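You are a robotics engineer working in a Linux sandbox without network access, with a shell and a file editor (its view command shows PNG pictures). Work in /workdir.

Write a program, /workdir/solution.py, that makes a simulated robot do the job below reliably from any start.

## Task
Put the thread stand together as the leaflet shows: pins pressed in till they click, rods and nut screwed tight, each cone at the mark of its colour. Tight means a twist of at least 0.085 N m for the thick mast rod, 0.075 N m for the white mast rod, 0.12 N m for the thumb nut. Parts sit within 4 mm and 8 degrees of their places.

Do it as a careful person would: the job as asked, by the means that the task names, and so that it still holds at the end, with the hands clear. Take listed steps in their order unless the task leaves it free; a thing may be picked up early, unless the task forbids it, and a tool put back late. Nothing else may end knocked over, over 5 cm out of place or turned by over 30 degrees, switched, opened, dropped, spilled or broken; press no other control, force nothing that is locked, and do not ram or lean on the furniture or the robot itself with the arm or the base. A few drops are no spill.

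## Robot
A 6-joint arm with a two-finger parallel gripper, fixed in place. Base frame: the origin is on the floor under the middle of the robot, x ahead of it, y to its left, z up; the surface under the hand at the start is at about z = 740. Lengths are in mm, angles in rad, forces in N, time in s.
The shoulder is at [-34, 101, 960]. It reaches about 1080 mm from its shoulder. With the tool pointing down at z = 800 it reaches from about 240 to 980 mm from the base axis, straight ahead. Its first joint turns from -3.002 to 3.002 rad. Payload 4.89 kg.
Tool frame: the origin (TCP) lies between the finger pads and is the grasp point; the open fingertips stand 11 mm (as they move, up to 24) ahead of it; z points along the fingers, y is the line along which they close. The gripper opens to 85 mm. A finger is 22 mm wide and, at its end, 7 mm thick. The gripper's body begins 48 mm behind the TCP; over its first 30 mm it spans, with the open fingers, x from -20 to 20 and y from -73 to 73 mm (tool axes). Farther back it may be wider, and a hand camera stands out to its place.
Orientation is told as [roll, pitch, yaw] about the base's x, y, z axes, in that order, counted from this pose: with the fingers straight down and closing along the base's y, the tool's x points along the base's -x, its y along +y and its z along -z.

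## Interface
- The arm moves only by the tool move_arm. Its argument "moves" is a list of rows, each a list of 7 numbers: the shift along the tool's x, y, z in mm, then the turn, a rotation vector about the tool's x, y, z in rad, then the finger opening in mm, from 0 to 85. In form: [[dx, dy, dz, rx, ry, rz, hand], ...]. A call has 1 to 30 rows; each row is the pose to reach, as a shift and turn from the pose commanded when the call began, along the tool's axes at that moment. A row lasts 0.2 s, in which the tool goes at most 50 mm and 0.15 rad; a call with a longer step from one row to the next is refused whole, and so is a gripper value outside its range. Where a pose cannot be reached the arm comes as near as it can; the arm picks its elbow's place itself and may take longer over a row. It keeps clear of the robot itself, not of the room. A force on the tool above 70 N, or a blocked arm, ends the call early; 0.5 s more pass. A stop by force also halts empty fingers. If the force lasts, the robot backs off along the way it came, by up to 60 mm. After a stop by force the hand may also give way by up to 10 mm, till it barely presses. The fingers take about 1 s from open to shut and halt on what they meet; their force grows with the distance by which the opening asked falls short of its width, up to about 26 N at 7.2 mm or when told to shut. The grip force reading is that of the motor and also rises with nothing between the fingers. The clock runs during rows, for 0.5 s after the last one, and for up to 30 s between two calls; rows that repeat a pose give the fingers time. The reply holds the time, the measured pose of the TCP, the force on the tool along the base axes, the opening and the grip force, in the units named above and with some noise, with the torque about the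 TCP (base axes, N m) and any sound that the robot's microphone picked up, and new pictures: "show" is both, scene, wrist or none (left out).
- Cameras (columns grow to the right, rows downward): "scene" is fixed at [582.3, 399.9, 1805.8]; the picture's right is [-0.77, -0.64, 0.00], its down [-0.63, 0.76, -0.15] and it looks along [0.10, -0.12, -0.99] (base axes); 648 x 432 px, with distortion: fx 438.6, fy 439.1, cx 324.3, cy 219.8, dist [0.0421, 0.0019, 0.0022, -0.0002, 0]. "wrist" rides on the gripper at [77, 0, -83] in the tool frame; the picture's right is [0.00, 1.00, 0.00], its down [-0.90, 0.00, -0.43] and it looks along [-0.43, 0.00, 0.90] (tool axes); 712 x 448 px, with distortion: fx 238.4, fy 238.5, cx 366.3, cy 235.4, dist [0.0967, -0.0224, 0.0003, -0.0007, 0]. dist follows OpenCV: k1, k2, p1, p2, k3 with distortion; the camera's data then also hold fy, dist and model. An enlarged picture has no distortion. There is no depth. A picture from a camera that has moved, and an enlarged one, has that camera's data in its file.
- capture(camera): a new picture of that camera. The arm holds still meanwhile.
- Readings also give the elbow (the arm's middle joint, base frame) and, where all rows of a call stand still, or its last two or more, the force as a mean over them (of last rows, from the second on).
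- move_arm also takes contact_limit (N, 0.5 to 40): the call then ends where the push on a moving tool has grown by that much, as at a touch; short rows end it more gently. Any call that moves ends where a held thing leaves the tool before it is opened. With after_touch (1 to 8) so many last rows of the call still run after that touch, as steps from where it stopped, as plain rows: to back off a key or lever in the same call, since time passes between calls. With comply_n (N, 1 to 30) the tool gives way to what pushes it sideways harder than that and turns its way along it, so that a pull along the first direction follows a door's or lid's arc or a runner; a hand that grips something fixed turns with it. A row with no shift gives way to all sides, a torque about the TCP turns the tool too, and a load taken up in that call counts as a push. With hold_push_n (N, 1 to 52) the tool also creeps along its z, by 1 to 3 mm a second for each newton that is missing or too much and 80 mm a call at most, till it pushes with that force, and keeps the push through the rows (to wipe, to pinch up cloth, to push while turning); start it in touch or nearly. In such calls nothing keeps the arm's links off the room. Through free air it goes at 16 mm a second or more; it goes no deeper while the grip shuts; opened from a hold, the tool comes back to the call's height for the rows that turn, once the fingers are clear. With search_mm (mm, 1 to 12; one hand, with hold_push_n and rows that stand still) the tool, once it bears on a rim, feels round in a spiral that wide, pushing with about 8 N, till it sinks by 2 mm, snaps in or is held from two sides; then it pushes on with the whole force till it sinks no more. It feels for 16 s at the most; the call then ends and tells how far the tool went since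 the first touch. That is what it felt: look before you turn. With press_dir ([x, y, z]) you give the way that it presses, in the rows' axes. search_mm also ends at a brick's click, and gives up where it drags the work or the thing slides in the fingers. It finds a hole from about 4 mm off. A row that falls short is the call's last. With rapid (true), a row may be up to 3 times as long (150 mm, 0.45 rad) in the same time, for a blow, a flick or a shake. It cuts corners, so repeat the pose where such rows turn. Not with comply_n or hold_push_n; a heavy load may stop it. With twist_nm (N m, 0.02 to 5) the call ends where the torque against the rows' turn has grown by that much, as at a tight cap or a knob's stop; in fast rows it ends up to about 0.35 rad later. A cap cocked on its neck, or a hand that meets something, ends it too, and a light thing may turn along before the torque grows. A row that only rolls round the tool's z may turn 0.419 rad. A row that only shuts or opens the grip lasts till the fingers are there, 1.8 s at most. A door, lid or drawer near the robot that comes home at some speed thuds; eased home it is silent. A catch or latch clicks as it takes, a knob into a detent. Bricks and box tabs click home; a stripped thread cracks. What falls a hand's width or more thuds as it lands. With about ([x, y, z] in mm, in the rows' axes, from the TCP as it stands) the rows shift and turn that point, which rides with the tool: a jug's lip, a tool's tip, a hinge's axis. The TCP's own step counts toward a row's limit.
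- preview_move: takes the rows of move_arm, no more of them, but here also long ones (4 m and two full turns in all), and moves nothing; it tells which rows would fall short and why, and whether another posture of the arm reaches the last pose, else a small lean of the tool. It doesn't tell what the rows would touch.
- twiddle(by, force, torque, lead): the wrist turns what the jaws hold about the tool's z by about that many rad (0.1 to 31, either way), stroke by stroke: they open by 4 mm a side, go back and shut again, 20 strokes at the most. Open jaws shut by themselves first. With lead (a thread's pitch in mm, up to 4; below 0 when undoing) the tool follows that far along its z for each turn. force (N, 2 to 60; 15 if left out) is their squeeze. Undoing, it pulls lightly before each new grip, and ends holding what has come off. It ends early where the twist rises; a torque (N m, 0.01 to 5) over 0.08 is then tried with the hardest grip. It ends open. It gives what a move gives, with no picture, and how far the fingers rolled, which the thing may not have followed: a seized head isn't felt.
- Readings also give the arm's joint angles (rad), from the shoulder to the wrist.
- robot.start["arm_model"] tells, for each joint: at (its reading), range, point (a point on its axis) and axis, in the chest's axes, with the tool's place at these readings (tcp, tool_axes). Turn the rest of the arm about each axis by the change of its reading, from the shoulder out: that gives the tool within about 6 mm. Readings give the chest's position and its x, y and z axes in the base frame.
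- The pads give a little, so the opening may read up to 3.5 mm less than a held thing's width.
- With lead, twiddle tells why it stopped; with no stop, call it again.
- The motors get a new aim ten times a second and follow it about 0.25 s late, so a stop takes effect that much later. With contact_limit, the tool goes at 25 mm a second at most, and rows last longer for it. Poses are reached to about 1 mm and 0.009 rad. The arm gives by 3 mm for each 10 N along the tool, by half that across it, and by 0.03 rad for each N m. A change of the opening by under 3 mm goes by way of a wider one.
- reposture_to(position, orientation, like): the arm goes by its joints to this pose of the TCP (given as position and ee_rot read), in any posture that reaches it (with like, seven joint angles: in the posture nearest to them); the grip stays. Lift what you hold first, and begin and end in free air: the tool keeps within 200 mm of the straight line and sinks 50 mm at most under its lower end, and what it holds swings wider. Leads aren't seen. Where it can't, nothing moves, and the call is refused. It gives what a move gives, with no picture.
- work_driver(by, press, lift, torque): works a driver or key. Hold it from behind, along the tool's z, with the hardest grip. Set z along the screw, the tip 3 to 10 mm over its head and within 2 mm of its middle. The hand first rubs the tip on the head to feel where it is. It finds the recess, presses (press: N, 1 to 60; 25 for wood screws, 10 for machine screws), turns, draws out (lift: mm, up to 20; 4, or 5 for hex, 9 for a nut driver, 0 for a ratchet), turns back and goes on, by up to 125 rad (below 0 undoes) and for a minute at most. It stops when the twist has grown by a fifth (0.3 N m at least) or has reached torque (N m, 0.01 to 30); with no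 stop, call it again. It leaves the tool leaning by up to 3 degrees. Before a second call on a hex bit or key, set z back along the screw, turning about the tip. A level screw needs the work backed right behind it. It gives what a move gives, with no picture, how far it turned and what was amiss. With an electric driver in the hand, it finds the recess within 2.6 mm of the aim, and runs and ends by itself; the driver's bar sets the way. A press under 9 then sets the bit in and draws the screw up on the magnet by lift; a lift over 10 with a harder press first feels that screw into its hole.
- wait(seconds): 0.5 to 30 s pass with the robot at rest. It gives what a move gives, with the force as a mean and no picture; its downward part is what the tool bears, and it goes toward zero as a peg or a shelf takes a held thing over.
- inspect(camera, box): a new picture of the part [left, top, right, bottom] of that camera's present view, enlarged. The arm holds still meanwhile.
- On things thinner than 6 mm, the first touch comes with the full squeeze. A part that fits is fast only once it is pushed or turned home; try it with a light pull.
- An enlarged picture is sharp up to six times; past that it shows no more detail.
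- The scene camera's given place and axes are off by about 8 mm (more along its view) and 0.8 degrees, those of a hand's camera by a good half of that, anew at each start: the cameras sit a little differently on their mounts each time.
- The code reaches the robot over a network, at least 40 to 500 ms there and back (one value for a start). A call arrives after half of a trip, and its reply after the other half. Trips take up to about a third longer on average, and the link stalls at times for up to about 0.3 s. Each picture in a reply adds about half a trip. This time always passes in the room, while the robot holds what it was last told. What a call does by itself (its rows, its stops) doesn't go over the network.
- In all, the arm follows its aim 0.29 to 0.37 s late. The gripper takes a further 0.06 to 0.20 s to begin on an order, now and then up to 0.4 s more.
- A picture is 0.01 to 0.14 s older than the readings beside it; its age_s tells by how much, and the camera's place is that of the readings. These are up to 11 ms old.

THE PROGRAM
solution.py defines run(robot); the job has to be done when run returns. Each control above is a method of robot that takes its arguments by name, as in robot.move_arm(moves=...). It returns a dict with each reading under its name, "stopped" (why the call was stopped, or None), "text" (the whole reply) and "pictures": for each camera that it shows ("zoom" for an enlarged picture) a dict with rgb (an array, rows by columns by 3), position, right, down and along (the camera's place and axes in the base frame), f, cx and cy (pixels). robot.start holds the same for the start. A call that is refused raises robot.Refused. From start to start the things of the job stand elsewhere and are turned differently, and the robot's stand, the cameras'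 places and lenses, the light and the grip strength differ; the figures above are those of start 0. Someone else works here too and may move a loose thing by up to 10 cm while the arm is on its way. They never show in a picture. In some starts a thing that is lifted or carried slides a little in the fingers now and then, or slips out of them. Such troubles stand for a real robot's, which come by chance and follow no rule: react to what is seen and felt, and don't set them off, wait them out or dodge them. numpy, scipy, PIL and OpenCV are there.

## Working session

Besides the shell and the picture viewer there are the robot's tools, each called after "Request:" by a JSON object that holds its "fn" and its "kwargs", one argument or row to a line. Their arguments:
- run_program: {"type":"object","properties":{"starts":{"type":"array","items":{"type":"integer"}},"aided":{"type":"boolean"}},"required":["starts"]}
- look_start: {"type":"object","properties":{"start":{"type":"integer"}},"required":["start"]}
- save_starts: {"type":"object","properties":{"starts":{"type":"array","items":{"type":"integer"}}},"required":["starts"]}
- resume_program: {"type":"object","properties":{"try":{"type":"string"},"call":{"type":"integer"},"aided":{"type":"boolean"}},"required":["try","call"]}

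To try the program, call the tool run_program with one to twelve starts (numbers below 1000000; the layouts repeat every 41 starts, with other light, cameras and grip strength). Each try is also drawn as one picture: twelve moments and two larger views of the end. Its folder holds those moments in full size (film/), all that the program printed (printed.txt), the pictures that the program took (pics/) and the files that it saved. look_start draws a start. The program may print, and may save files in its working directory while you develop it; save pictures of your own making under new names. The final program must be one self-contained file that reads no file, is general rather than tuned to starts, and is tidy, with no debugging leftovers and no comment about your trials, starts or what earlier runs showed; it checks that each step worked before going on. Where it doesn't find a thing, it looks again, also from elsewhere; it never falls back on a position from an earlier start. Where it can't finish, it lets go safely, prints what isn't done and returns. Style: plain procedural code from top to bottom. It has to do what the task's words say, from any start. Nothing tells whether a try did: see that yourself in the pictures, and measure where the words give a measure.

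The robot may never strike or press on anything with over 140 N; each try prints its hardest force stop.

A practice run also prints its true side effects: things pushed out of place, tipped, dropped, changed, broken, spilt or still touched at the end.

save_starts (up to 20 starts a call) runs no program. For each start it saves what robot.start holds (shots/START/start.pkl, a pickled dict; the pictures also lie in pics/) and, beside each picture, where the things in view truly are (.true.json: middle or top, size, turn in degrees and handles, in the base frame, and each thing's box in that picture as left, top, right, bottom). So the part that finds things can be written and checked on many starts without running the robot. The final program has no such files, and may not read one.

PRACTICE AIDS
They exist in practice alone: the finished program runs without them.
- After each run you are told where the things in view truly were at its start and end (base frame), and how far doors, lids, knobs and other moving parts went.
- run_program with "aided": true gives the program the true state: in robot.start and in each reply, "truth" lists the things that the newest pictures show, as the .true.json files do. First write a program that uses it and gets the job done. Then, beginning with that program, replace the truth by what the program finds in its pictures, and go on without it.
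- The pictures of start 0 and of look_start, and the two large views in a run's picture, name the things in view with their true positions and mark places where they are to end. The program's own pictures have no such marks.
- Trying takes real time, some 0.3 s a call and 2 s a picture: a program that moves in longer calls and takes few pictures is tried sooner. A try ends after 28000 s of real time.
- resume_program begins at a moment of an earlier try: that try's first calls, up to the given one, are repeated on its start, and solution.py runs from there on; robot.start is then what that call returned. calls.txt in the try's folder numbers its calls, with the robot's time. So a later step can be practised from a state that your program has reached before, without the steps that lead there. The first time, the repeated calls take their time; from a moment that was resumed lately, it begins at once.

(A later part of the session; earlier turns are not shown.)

```bash
cd /workdir && cat src/55_look.py src/57_lost.py
```

```text
# ---------------------------------------------------------------- looking

def corners_of(thing, spare=8.0):
    radius = thing.shape.bulk[:, 2].max() + spare
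    return [thing.foot + thing.axes @ [x, y, z] for x in (-radius, radius) for y in (-radius, radius)
            for z in (0, thing.shape.height)]


def confirm(job, view, things, *passes, farthest=np.inf):
    """Correct the things' pose by the picture, if it clearly shows them about there."""
    trials = [copy(thing) for thing in things]
    for freedoms in passes:
        quality = fit_things(view, trials, freedoms, known_things(job, *things))
    if quality < SURE_MATCH or np.linalg.norm(trials[0].foot - things[0].foot) > farthest:
        return False
    for thing, trial in zip(things, trials):
        thing.foot, thing.axes = trial.foot, trial.axes
    return True


def loose_freedoms(thing, reach):
    return level_freedoms(reach, 0.15 if thing.kind == "ring" or abs(thing.axes[2, 2]) < 0.9 else 0.0)


def in_plain_view(job, view, thing):
    line = np.array([[*point_on(thing, share * thing.shape.height), 0, 0, 1] for share in (0.35, 0.7, 1.0)])
    return (len(visible_part(line, view, known_things(job, thing))) == 3
            and behind_hand(view, outline_of(thing, view)[:, :3]).mean() < 0.2)


def shows_close_up(job, thing):
    """Whether an enlarged picture shows a loose part about where it is thought to be; corrects its place."""
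    view = take_hand_picture(job, corners_of(thing))
    return confirm(job, view, [thing], loose_freedoms(thing, 9), loose_freedoms(thing, 2))


def refresh(job):
    """Check the loose parts near the hand in a new picture, and search it for those that are missing."""
    view = take_hand_picture(job)
    for thing in job.things:
        if (thing.place == "loose" and thing.kind != "rack" and np.hypot(*(thing.foot - job.tcp)[:2]) < 170
                and in_plain_view(job, view, thing)
                and not confirm(job, view, [thing], loose_freedoms(thing, 6), farthest=3.0)
                and not shows_close_up(job, thing)):
            thing.place = "unseen"
    for seen in likely_parts(job, view, job.tcp, 240):
        if in_plain_view(job, view, seen) and shows_close_up(job, seen):
            note_sighting(job, seen)


def pinpoint(job, thing):
    if thing.place == "unseen" or not shows_close_up(job, thing):
        thing.place = "unseen"
        raise Trouble(f"the {thing.name} is not where it was seen")


def stand_things(job):
    return [thing for thing in job.things if thing.place in ("seated", "done")]


def shows_stand(job):
    """Whether an enlarged picture shows the stand about where it is thought to be; corrects its place.
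    The parts have play on it, so the base has the last word."""
    view, stand = take_hand_picture(job, corners_of(job.base, 0), 0), stand_things(job)
    trials, freedoms = [copy(thing) for thing in stand], level_freedoms(6, 0.06)
    for wide in (freedoms, level_freedoms(6, 0.3)[::-1], freedoms):
        fit_things(view, trials, wide, known_things(job, *stand))
    if fit_things(view, trials[:1], level_freedoms(3, 0.03), known_things(job, *stand) + trials[1:]) < CLOSE_MATCH:
        return False
    carry(stand, copy(job.base), trials[0])
    return True


def overview_pose(job, turn=0.0, height=270.0):
    return within_reach(hand_pose(job.base.foot + height * UP, natural_yaw(job.base.foot) + turn))


def locate_stand(job):
    """Measure where the base stands, with all that is on it; if need be, look for it from other sides."""
    if shows_stand(job):
        return
    for turn in (None, 0.0, -1.6, 1.6):
        if turn is not None:
            travel(job, overview_pose(job, turn, 330))
        seen = find_base(take_hand_picture(job), job.base.foot, 220, job.table, stand_things(job))
        if seen is not None:
            seen.foot[2] = job.table
            moved = np.linalg.norm(seen.foot - job.base.foot) + 60 * abs(bearing(seen.axes[:, 0] @ job.base.axes))
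            carry(stand_things(job), copy(job.base), seen)
            if moved > 4 or turn is not None:
                raise Trouble("the base had to be found anew")
            return
    raise Trouble("the base does not show in the pictures")


def look_over_stand(job):
    travel(job, overview_pose(job))
    locate_stand(job)


def fit_held(view, thing, slide):
    """The held part as it fits the picture after about such a slide, and how well; changes count against it."""
    tcp, axes, _ = view.hand
    along, across = thing.axes[:, 2], axes[:, 1]
    ahead = np.cross(along, across)
    height = (tcp + PAD_LEAD * axes[:, 2] - thing.foot) @ along
    pivot, trial = point_on(thing, height), copy(thing)
    trial.foot = thing.foot - (slide or 0) * along
    if slide is None:
        shift, lean, further = shift_by(3.5 * ahead), turn_by(0.07 * across), [shift_by(0.5 * across)]
    else:
        shift, lean = shift_by(3 * along), turn_by(0.2 * across)
        further = [shift_by(0.5 * across), shift_by(0.3 * ahead)]
    passes = [[shift, lean, *further], [shift_by(across), shift, lean]]
    if thing.kind == "ring":
        passes.append([turn_by(0.3 * along), shift_by(ahead), shift_by(0.5 * across)])
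    for freedoms in passes:
        quality = fit_things(view, [trial], freedoms, (), pivot, spacing=1.0, sides=False)
    moved = np.abs((point_on(trial, height) - pivot) @ np.column_stack([along, ahead]))
    change = moved @ [0.003, 0.02] + 0.6 * abs(trial.axes[:, 2] @ ahead) + 0.05 * (slide is not None)
    return quality - change, trial


def measure_grip(job, slides=range(-15, 30, 5)):
    """Correct where the held part sits in the fingers. Returns whether the picture shows it."""
    view = take_hand_picture(job, corners_of(job.held))
    quality, seen = max((fit_held(view, job.held, slide) for slide in (None, *slides)), key=lambda fit: fit[0])
    if quality > 0.3:
        job.held.foot, job.held.axes = seen.foot, seen.axes
        note_grip(job)
    return quality > 0.3


def view_from_above(job):
    swing_to(job, job.parking)
    return take_scene_mosaic(job)


def calibrate_hand_camera(job):
    """Look at the base from several sides; that gives the camera's place on the hand, and the base's."""
    views = []
    for ahead, aside, height, yaw, tilt in ((0, 0, 190, 0, 0), (20, 0, 140, -1.9, 0), (-70, -30, 140, 0, 0.35),
                                            (0, 40, 140, 1.9, 0), (70, 0, 150, 0, -0.35), (25, 0, 70, 1.5, 0),
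                                            (25, 0, 70, -1.5, 0)):
        yaw += natural_yaw(job.base.foot)
        travel(job, within_reach(hand_pose(job.base.foot + turned(yaw) @ [ahead, aside, height], yaw, tilt)))
        if not views:
            whole = take_hand_picture(job)
            whole.wood = job.hand_wood = wood_colour(whole.rgb)
            seen = find_base(whole, job.base.foot, 220, job.table)
            if seen is None:
                raise Trouble("the hand camera does not show the base")
            job.base.foot, job.base.axes = seen.foot, seen.axes
        views.append(take_hand_picture(job, corners_of(job.base, 0), 0))
    mount, miss = solve_mount(views, job.base)
    if miss > 0.5:
        raise Trouble("the hand camera's views of the base do not agree")
    job.mount, job.table = mount, job.base.foot[2]


def get_bearings(job):
    """Find the base, the walls and the parts, and line both cameras up with the arm."""
    unfold(job)
    view = job.first_view = view_from_above(job)
    seen = find_base(view, unproject(view, view.middle, job.table)[0], SCENE_REACH, job.table)
    if seen is None:
        job.parking = parking_pose(job, job.parking[3])
        raise Trouble("the scene camera does not show the base")
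    job.base.foot, job.base.axes, job.base.place = seen.foot.copy(), seen.axes, "done"
    map_room(job, view)
    swing_to(job, seen.foot)
    calibrate_hand_camera(job)
    error = job.base.foot - seen.foot
    job.scene_mount[:3] += error @ view.axes
    view.centre = view.centre + error
    map_room(job, view)
    spot_rack(job, view)
    spot_from_above(job, view)


# ---------------------------------------------------------------- searching for a lost part

def lying_lean(kind):
    return np.pi / 2 + {"cone": 0.075, "holder": 0.145}.get(kind, 0.0)


def postures(kind):
    """The axes with which a part may come to rest."""
    yaws = np.arange(48) * np.pi / 24
    if kind == "ring":
        leans = [np.eye(3), *(leaning(yaw, lean) for yaw in yaws[::6] for lean in (0.22, 0.45))]
        return [axes @ turned(yaw) for axes in leans for yaw in yaws[:16:2]]
    upended = [leaning(0, np.pi)] if kind in ("cone", "holder", "nut") else []
    return [np.eye(3), *upended, *(leaning(yaw, lying_lean(kind)) for yaw in yaws)]


def set_on(thing, point):
    """Shift a thing till its middle is over the point and its lowest point as high."""
    thing.foot = thing.foot + point - [*middle_of(thing)[:2], height_span(thing)[0]]
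    return thing


def is_free_for(thing, shifts, others):
    """After which shifts a part is not sunk in another thing.
    A pin or a stud may pass through a hollow part, and a pin or a rod may stand in a hole."""
    solid = thing.kind in RACKED
    shares = np.linspace(0.35 if thing.axes[2, 2] > 0.9 else 0.05, 0.95, 7) if solid else [0.5]
    points = shifts[..., None, :] + [point_on(thing, share * thing.shape.height) for share in shares]
    return np.all([gaps_to(other, points, other.shape.slices).min(axis=-1)
                   > (3 if other.kind == thing.kind else 1 if solid else -4.5) for other in others], axis=0)


def joint_scores(views, thing, others, motions, blur):
    """How well a thing would fit all the pictures after each motion; what is hidden counts as a poor fit."""
    scores, middle = 0.0, middle_of(thing)
    for view in views:
        outline = visible_part(outline_of(thing, view), view, [thing])
        shown = visible_part(outline, view, others) if others else outline
        if len(shown) > 5:
            pixels = max(0.8, 0.5 * np.round(blur * view.focal[0] / np.linalg.norm(middle - view.centre) / 0.5))
            scores += edge_scores(view, shown, middle, motions, pixels) * min(1, 0.3 + len(shown) / len(outline))
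    return scores / len(views) + np.zeros(len(motions))


def fit_freely(views, thing, others):
    """Move a thing freely till it fits all the pictures. Returns the share of its edges then found."""
    dice = np.random.default_rng(0)
    arms = np.array([1, 1, 1, *[max(thing.shape.height / 2, thing.shape.bulk[:, 2].max())] * 3])
    for size in np.geomspace(4.0, 0.25, 14):
        motions = dice.normal(size=(500, 6)) * np.linspace(0, 1.2, 500)[:, None] * size / arms
        scores = joint_scores(views, thing, others, motions, 0.4 * size)
        displace(thing, middle_of(thing), motions[np.argsort(scores)[-4:]].mean(axis=0))
    freedoms = level_freedoms(1.0) + lean_freedoms(0.01)
    return np.mean([fit_things(view, [copy(thing)], freedoms, others) for view in views])


def best_posture(views, thing, others, places):
    """The part as it best fits the pictures, resting in any way near one of the places, and how well."""
    shifts = level_grid((0, 0, 0), 27, 1.5).reshape(-1, 3)
    guesses = []
    for place in places:
        for axes in postures(thing.kind):
            guess = set_on(Thing(thing.kind, place, axes, thing.colour), place)
            scores = joint_scores(views, guess, (), np.hstack([shifts, 0 * shifts]), 1.2)
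            scores *= is_free_for(guess, shifts, others)
            guess.foot = guess.foot + shifts[np.argmax(scores)]
            guesses.append((scores.max(), guess))
    guesses = [guess for _, guess in sorted(guesses, key=lambda pair: -pair[0])]
    unlike = [guess for rank, guess in enumerate(guesses[:60]) if not any(
        np.linalg.norm(middle_of(guess) - middle_of(better)) < 6 and np.trace(guess.axes.T @ better.axes) > 2.9
        for better in guesses[:rank])]
    fits = [(fit_freely(views, guess, others) * is_free_for(guess, np.zeros(3), others), guess) for guess in unlike[:8]]
    return max(fits, key=lambda fit: fit[0])


def views_from_round_about(job, points, height):
    """Enlarged pictures of the points from three sides, with the hand at least so high."""
    point, views = np.array([*np.mean(points, axis=0)[:2], height]), []
    for side in sorted((-2.1, 0.0, 2.1), reverse=bool(job.pose[3] > natural_yaw(point))):
        yaw = natural_yaw(point) + side
        shifts = product((0, -45, 45, 90), (0, -50, 50, -100, 100), (0, 60))
        options = [(0.1 * np.linalg.norm(shift),
                    [within_reach(hand_pose(point + turned(yaw) @ shift - 30 * heading(yaw), yaw))])
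                   for shift in shifts]
        path = roomiest(job, options, moving_balls(job), known_things(job))
        if path is not None:
            travel(job, path[0])
            views.append(take_hand_picture(job, points, 0))
    return views


def is_credible(job, views, thing, quality):
    """Whether a part fits the pictures' edges, has room where it is and shows its colour.
    A standing pin or rod mirrors the table, so a very good fit has to do for it."""
    tint = thing.colour or ("black" if thing.kind in ("holder", "nut") else "steel")
    inside = (hull_of(thing, thing.shape.slices) + middle_of(thing)) / 2
    mirrors = thing.kind in RACKED and abs(thing.axes[2, 2]) > 0.9 and quality > 0.75
    return (height_span(thing)[0] > job.table - 5 and is_free_for(thing, np.zeros(3), known_things(job))
            and (mirrors or thing.kind == "ring" or max(likeness(view, inside, tint).mean() for view in views) > 0.45))


def examine(job, thing, spot, slope):
    """Look for a part along a line that rises from a spot on the table. Returns whether it is there."""
    others, places = known_things(job), {0: spot}
    for other in others:
        for piece in other.shape.slices:
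            rise = point_on(other, piece[1])[2] - spot[2]
            if rise > 8 and gaps_to(other, spot + rise * slope, [piece]) < 35:
                places[round(rise / 8)] = spot + rise * slope
    size = max(thing.shape.height, 2 * thing.shape.bulk[:, 2].max())
    points = [place + (30 + size / 2) * heading(angle) + rise * UP
              for place in places.values() for angle in np.arange(8) * np.pi / 4 for rise in (0, size / 3)]
    views = views_from_round_about(job, points, max(job.table + 150, 8 * max(places) + job.table + size + 40))
    if len(views) < 2:
        return False
    quality, seen = best_posture(views, thing, others, places.values())
    if quality < 0.5 or not is_credible(job, views, seen, quality):
        return False
    views = views_from_round_about(job, corners_of(seen), max(job.table + 130, height_span(seen)[1] + 45))
    quality = fit_freely(views, seen, others) if len(views) >= 2 else 0.0
    if quality < 0.58 or not is_credible(job, views, seen, quality):
        return False
    thing.foot, thing.axes, thing.place = seen.foot, seen.axes, "loose"
    return True


def new_spots(job, view):
    """Where the scene shows edges that were not there at first and that no known thing explains.
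    The spots are on the table, those with the strongest edges first."""
    now, first = (np.sqrt(edge_map(each, 1.0)[..., ::2].sum(axis=-1)) for each in (view, job.first_view))
    known = np.zeros(now.shape, np.uint8)
    for thing in known_things(job, job.base, job.rack):
        cv2.fillConvexPoly(known, cv2.convexHull(np.int32(project(view, hull_of(thing, thing.shape.slices)))), 1)
        for pixel in np.int32(project(view, outline_of(thing, view)[:, :3])):
            cv2.circle(known, pixel.tolist(), 1, 1, -1)
    for part in rack_parts(job.rack):
        cv2.fillConvexPoly(known, cv2.convexHull(np.int32(project(view, hull_of(part, [[14, 15, 7, 7]])))), 1)
    fresh = np.clip(now - 2 - 1.5 * ndimage.maximum_filter(first, 5), 0, 6) * ~ndimage.maximum_filter(known > 0, 11)
    spots = []
    for rows, columns in ndimage.find_objects(ndimage.label(ndimage.maximum_filter(fresh > 0, 19))[0]):
        spot = unproject(view, [(columns.start + columns.stop) / 2, (rows.start + rows.stop) / 2], job.table)[0]
        if on_table(job, spot) and not behind_arm(view, view.arm_pose, spot[None])[0]:
            spots.append((fresh[rows, columns].sum(), spot))
    return [spot for strength, spot in sorted(spots, key=lambda pair: -pair[0]) if strength > 60]


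def places_to_look(job, thing, seat):
    """Lines along which a lost part may be, each a spot on the table and a slope, the likeliest first."""
    last, seat, first = (np.array([*point[:2], job.table]) for point in (middle_of(thing), seat, thing.first_foot))
    view = view_from_above(job)
    swing_to(job, job.base.foot)
    lines = [(spot, (view.centre - spot) / (view.centre - spot)[2]) for spot in new_spots(job, view)]
    yield from [*lines[:2], (last, UP), (seat, UP), (first, UP), *lines[2:6]]
    yield from [(np.array([*seen.foot[:2], job.table]), UP)
                for seen in likely_parts(job, view, job.base.foot, TABLE_REACH) if seen.name == thing.name][:2]
    for spot in (last, *(job.base.foot + 260 * heading(angle) for angle in np.arange(6) * np.pi / 3)):
        pose = within_reach(hand_pose([*spot[:2], job.table + 260], natural_yaw(spot)))
        if on_table(job, spot) and roomiest(job, [(0, [pose])], moving_balls(job), known_things(job)):
            travel(job, pose)
            yield from [(np.array([*seen.foot[:2], job.table]), UP)
                        for seen in likely_parts(job, take_hand_picture(job), spot, 240) if seen.name == thing.name][:1]


def search(job, thing, seat):
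    draw_back(job)
    set_fingers(job, 85)
    if not any(examine(job, thing, *line) for line in places_to_look(job, thing, seat)):
        raise Trouble(f"the {thing.name} is nowhere to be seen")
```

```bash
cd /workdir && cat src/60_pick.py
```

```text
# ---------------------------------------------------------------- picking up and setting down

# Height of the point between the pads, the part's width there, and the opening to come down with.
GRIPS = {"pin": (51, 8, 26), "thick rod": (55, 18, 38), "white rod": (49, 16, 36), "holder": (16, 31, 52),
         "cone": (56, 43.5, 68), "ring": (14, 25.5, 35), "nut": (15, 26.5, 46)}
PAD_LEAD = 12.0
ARM_GIVE = np.array([0.15, 0.15, 0.3])
YAWS = np.radians(np.arange(-160, 161, 10))
TILTS = np.arange(-7, 8) * 0.15


def lean_ahead(thing, yaw):
    """How far a thing leans toward a heading."""
    return np.arctan2(thing.axes[:, 2] @ heading(yaw), thing.axes[2, 2])


def tips_below(width, tilt):
    """How far the fingers' lowest corners are below the point between the pads."""
    return (fingertip_lead(width) - PAD_LEAD) * np.cos(tilt) + 11 * abs(np.sin(tilt))


def grasp_pose(job, thing, yaw, tilt, down=0.0, floor=0.0):
    """The pose that grips a part so far down from its usual place, with the fingers clear of a floor."""
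    height, width, _ = GRIPS[thing.kind]
    point = point_on(thing, max(height - down, 2 + tips_below(width, tilt + lean_ahead(thing, yaw))))
    if thing.kind == "ring":
        point = point + 6.5 * np.sign(np.cos(3 * (yaw - bearing(thing.axes[:, 0])))) * heading(yaw)
    point[2] = max(point[2], max(job.table + floor, height_span(thing)[0]) + 1.2 + tips_below(width, tilt))
    return hand_pose(point - PAD_LEAD * tool_axes([0, 0, 0, yaw, tilt])[:, 2], yaw, tilt)


def grasp_cost(thing, yaw, tilt, down, floor):
    """It counts most how the hand has to tilt to stand the part up, or to lay down one that is upside down."""
    lean, askew = lean_ahead(thing, yaw), abs(thing.axes[:, 2] @ heading(yaw + np.pi / 2))
    later = tilt + (lean if abs(lean) < 2.4 else -np.copysign(np.pi / 2, tilt))
    spoke_in_view = thing.kind == "ring" and np.cos(3 * (yaw - bearing(thing.axes[:, 0]))) < 0
    failures = sum(np.hypot(wrap(yaw - tried[0]), tilt - tried[1]) < 0.35 for tried in thing.tried_grasps)
    return (12 * abs(later) + 8 * (later > 0.61) + 20 * (not -1.13 < later < 0.83) + 60 * max(askew - 0.05, 0)
            + 3 * spoke_in_view + 15 * failures + 0.8 * abs(wrap(yaw - natural_yaw(thing.foot)))
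            + 0.3 * abs(down) + 0.1 * floor)


def narrow_opening(thing, down):
    """The least opening that passes safely round a part, so far down from where it is usually gripped."""
    level = GRIPS[thing.kind][0] - down
    return 7 + 2 * max(np.interp(np.clip(level - 12, bottom, top), (bottom, top), radii)
                       for bottom, top, *radii in thing.shape.slices if bottom < level + 12 and top > level - 12)


def clear_height(job, thing):
    return max(job.table + OVER_PARTS, height_span(thing)[1] + 16)


def choose_grasp(job, thing, *ignored):
    """Yaw, tilt, way down the part, floor and opening of a grasp that is as upright and as clear as can be,
    or None. After each grasp that failed, the hand asks for more room."""
    (height, width, wide), axis = GRIPS[thing.kind], thing.axes[:, 2]
    yaws, downs, floors = natural_yaw(thing.foot) + YAWS, [0], [0]
    if thing.kind == "ring":
        yaws = bearing(thing.axes[:, 0]) + np.arange(6) * np.pi / 3
    elif abs(axis[2]) < 0.95:
        yaws = bearing(axis) + np.add.outer([0, np.pi], [0, -0.2, 0.2]).ravel()
        downs += [down for down in (15, 30, 40, -12, -24) if 8 < height - down < thing.shape.height - 5]
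        floors += [BASE_HEIGHT] * bool(job.table + BASE_HEIGHT + 3 < middle_of(thing)[2])
    for opening, some in [(wide, downs[:3]), *((min(wide, narrow_opening(thing, down)), [down]) for down in downs)]:
        balls, options, grasps = np.vstack([hand_balls(opening), hand_balls(width)]), [], {}
        for grasp in product(yaws, TILTS, some, floors):
            pose = grasp_pose(job, thing, *grasp)
            if arm_links(pose) is not None:
                options.append((grasp_cost(thing, *grasp), [lifted(pose, balls, clear_height(job, thing)), pose]))
                grasps[tuple(pose)] = (*grasp, opening)
        path = roomiest(job, options, balls, known_things(job, thing, *ignored), 7.0 * len(thing.tried_grasps))
        if path is not None:
            return grasps[tuple(path[1])]
    return None


def room_round(job, thing, shift):
    """How much room a part would have after a shift, to other things, the walls and the table's sides."""
    hull = hull_of(thing, thing.shape.slices) + shift
    return min(barrier_gaps(job.barriers, hull).min() - 30,
               *(-(hull @ side[:3] + side[3]).max() - 30 for side in job.table_sides),
               *(gaps_to(other, hull, other.shape.bulk).min() for other in known_things(job, thing)))


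def push_clear(job, thing):
    """Push a lying part lengthwise with the shut fingertips, if that gives it more room."""
    balls, over, options = hand_balls(0), clear_height(job, thing), []
    for sign, length in product((1, -1), (30, 60, 100, 160)):
        way = bearing(sign * thing.axes[:, 2])
        room = room_round(job, thing, length * heading(way))
        if room < room_round(job, thing, 0) + 5:
            continue
        rear = point_on(thing, thing.shape.height * (sign < 0))
        rear[2] = max(rear[2] - 0.7 * thing.shape.slices[:, 2].max(), job.table + 1.5)
        for share, quarter, tilt in product((0, -0.5, 0.5, -1, 1), range(4), (0, -0.45, 0.45)):
            yaw, aside = way + quarter * np.pi / 2, share * (11 if quarter % 2 else 8)
            tips = rear + turned(way) @ [-21, aside, 11 * abs(np.sin(tilt))]
            start = hand_pose(tips - fingertip_lead(0) * tool_axes([0, 0, 0, yaw, tilt])[:, 2], yaw, tilt)
            end = shifted(start, (length + 10) * heading(way))
            options.append((abs(aside) + 20 * abs(tilt) + 0.1 * length - min(room, 35),
                            [lifted(start, balls, over), start, end, lifted(end, balls, over)]))
    path = roomiest(job, options, balls, known_things(job, thing))
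    if path is not None:
        set_fingers(job, 0)
        travel(job, path[0])
        go_gently(job, path[1])
        thing.foot, thing.place = thing.foot + (path[2] - path[1])[:3], "unseen"
        move(job, path[2], step=4.0, contact_limit=4)
        go_gently(job, shifted(job.pose, 5 * heading(bearing(path[1] - path[2]))))
        rise_from(job, thing)


def grasp_or_make_room(job, thing):
    """The grasp for a part. Where there is none, a loose part that is in the way is set aside,
    or else the part itself is pushed clear."""
    grasp = choose_grasp(job, thing)
    if grasp:
        return grasp
    near = sorted((other for other in known_things(job, thing, job.rack) if other.place == "loose"),
                  key=lambda other: np.linalg.norm(middle_of(other) - middle_of(thing)))[:3]
    for blockers in [*combinations(near, 1), *combinations(near, 2)]:
        for other in blockers if choose_grasp(job, thing, *blockers) else ():
            if choose_grasp(job, other):
                pick_up(job, other)
                put_on_table(job)
                raise Trouble(f"the {other.name} was in the way")
    if abs(thing.axes[2, 2]) < 0.5:
        push_clear(job, thing)
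    thing.place, thing.tried_grasps = "unseen", []
    raise Trouble(f"there is no room to grip the {thing.name}")


def straddle(job, thing, pose):
    """Come down till the open fingers are round the part."""
    over = lifted(pose, moving_balls(job), height_span(thing)[1] + 8)
    if move(job, over, pose, step=5.0, contact_limit=4) and job.tcp[2] > pose[2] + 3:
        raise Trouble(f"the fingers met something on their way to the {thing.name}")


def looking_pose(job, thing, yaw, tilt, down):
    """A clear pose over a grasp, tilted so that the hand camera sees the part if there is room for that."""
    balls = moving_balls(job)
    options = [(100 * rank + extra, [lifted(grasp_pose(job, thing, yaw, lean, down), balls,
                                            clear_height(job, thing) + extra)])
               for rank, lean in enumerate((max(tilt, -0.3), 0.0, tilt)) for extra in (0, 40, 80, 120)]
    path = roomiest(job, options, balls, known_things(job, thing))
    if path is None:
        raise Trouble(f"there is no room to look at the {thing.name}")
    return path[0]


def pick_up(job, thing):
    _, width, wide = GRIPS[thing.kind]
    set_fingers(job, wide)
    grasp = grasp_or_make_room(job, thing)
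    for turn in range(4):
        look = looking_pose(job, thing, *grasp[:3])
        if turn and np.abs((look - job.pose) * [1, 1, 1, 30, 100]).max() < 12:
            break
        travel(job, look)
        refresh(job)
        pinpoint(job, thing)
        grasp = grasp_or_make_room(job, thing)
    thing.tried_grasps.append(grasp)
    yaw, tilt, down, floor, opening = grasp
    if opening < wide:
        set_fingers(job, opening)
    near = lifted(grasp_pose(job, thing, yaw, tilt, down, floor), moving_balls(job), height_span(thing)[1] + 16)
    if np.abs((near - job.pose) * [1, 1, 0.6, 30, 100]).max() > 12:
        travel(job, near)
        if tilt > -0.31:
            pinpoint(job, thing)
    yaw += wrap(bearing(thing.axes[:, 0]) - yaw, np.pi / 3) if thing.kind == "ring" else 0
    straddle(job, thing, grasp_pose(job, thing, yaw, tilt, down, floor))
    set_fingers(job, 0)
    if abs(job.width - width) > (4 if thing.axes[2, 2] > 0.95 else width / 4 + 1):
        set_fingers(job, opening)
        rise_from(job, thing)
        thing.place = "unseen"
        raise Trouble(f"the fingers did not shut on the {thing.name}")
    job.held, job.grip_width, thing.place, thing.tried_grasps = thing, job.width, "held", []
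    note_grip(job)
    try:
        go_gently(job, within_reach(shifted(job.pose, 25 * UP)))
    except Trouble:
        if job.held:
            give_way(job)
            let_go(job, "unseen")
        raise


def holding_pose(job, foot, yaw, lean=0.0):
    """The hand's pose that has the held part on this foot, upright or leaning toward the heading."""
    axis = job.grip_axes[:, 2]
    tilt = wrap(np.arctan2(-axis[0], -axis[2]) - lean)
    return np.array([*(foot - tool_axes([0, 0, 0, yaw, tilt]) @ job.grip_foot), yaw, tilt])


def give_way(job, directions=(1, 1, 1)):
    """Take the load off the held part by yielding to the force on it."""
    shift = mean_force(job) * ARM_GIVE * directions
    if np.linalg.norm(shift) > 0.3:
        go(job, shifted(job.pose, shift), step=1.0)


def rise_from(job, thing):
    go_gently(job, lifted(job.pose, moving_balls(job), height_span(thing)[1] + 20))


def let_go(job, place):
    """Open the fingers just clear of the part and rise till they are above it."""
    thing, job.held = job.held, None
    thing.place = place
    set_fingers(job, job.grip_width + (9 if thing.kind == "ring" else 14))
    rise_from(job, thing)


def resting_pose(job, spot, yaw, lean):
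    """The hand's pose that has the held part, with this lean, resting on a spot."""
    return holding_pose(job, set_on(Thing(job.held.kind, spot, leaning(yaw, lean)), spot).foot, yaw, lean)


def can_be_stood_up(job, thing, others):
    """Whether there is room for the slanting grip by which a lying part is stood up."""
    pose = grasp_pose(job, thing, bearing(thing.axes[:, 2]), TILTS[0])
    gaps = path_gaps(job, [shifted(pose, 100 * UP), pose], hand_balls(GRIPS[thing.kind][2]), others)
    return gaps is not None and gaps[1:].min() > ROOMY


def put_on_table(job):
    """Set the held part down on a bare spot to be gripped anew: upright, else lying, else upside down."""
    thing, others, balls = job.held, known_things(job, job.held), moving_balls(job)
    spots = [spot for spot in job.bare_spots if 400 < np.hypot(*(spot - SHOULDER)[:2]) < 800
             and barrier_gaps(job.barriers, spot) > 110
             and all(gaps_to(other, spot + 5 * UP, other.shape.bulk) > 80 for other in others)]
    spots = sorted(spots, key=lambda spot: np.linalg.norm(spot - thing.foot))[:200:8]
    for lean in (0.0, lying_lean(thing.kind), -lying_lean(thing.kind), np.pi):
        options = []
        for rank, spot, turn in [(rank, spot, turn) for rank, spot in enumerate(spots) for turn in YAWS[::3]]:
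            pose = resting_pose(job, spot + 5 * UP, natural_yaw(spot) + turn, lean)
            laid = set_on(Thing(thing.kind, spot, leaning(pose[3], lean)), spot)
            if abs(pose[4]) < 1.15 and (lean in (0.0, np.pi) or can_be_stood_up(job, laid, others)):
                options.append((rank + abs(turn), [lifted(pose, balls, job.table + OVER_PARTS), pose]))
        path = roomiest(job, options, balls, others)
        if path is not None:
            break
    else:
        raise Trouble(f"there is no room to put the {thing.name} down")
    spot = path[1][:3] + tool_axes(path[1]) @ (job.grip_foot + job.grip_axes[:, 2] * thing.shape.height / 2)
    travel(job, path[0])
    measure_grip(job)
    go_gently(job, resting_pose(job, np.array([*spot[:2], job.table + 20]), job.pose[3], lean))
    move(job, shifted(job.pose, -40 * UP), step=1.5, contact_limit=2.5)
    give_way(job)
    set_on(thing, np.array([*middle_of(thing)[:2], job.table]))
    let_go(job, "loose")


def far_parts(job):
    """The parts that the arm could not get at any more once the stand has grown."""
    later, top = copy(job), job.base.foot + (BASE_HEIGHT + ROOMY) * UP
    later.things = [Thing("thick rod", top),
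                    *(Thing("cone", top + job.base.axes @ (SOCKET_RADIUS * heading(angle))) for angle in THIRDS)]
    return [thing for thing in known_things(job, job.base, job.rack) if not choose_grasp(later, thing)]


def bring_nearer(job, thing):
    if job.held:
        put_on_table(job)
    if thing.place == "unseen":
        search(job, thing, job.base.foot)
    if thing in far_parts(job):
        pick_up(job, thing)
        put_on_table(job)
```

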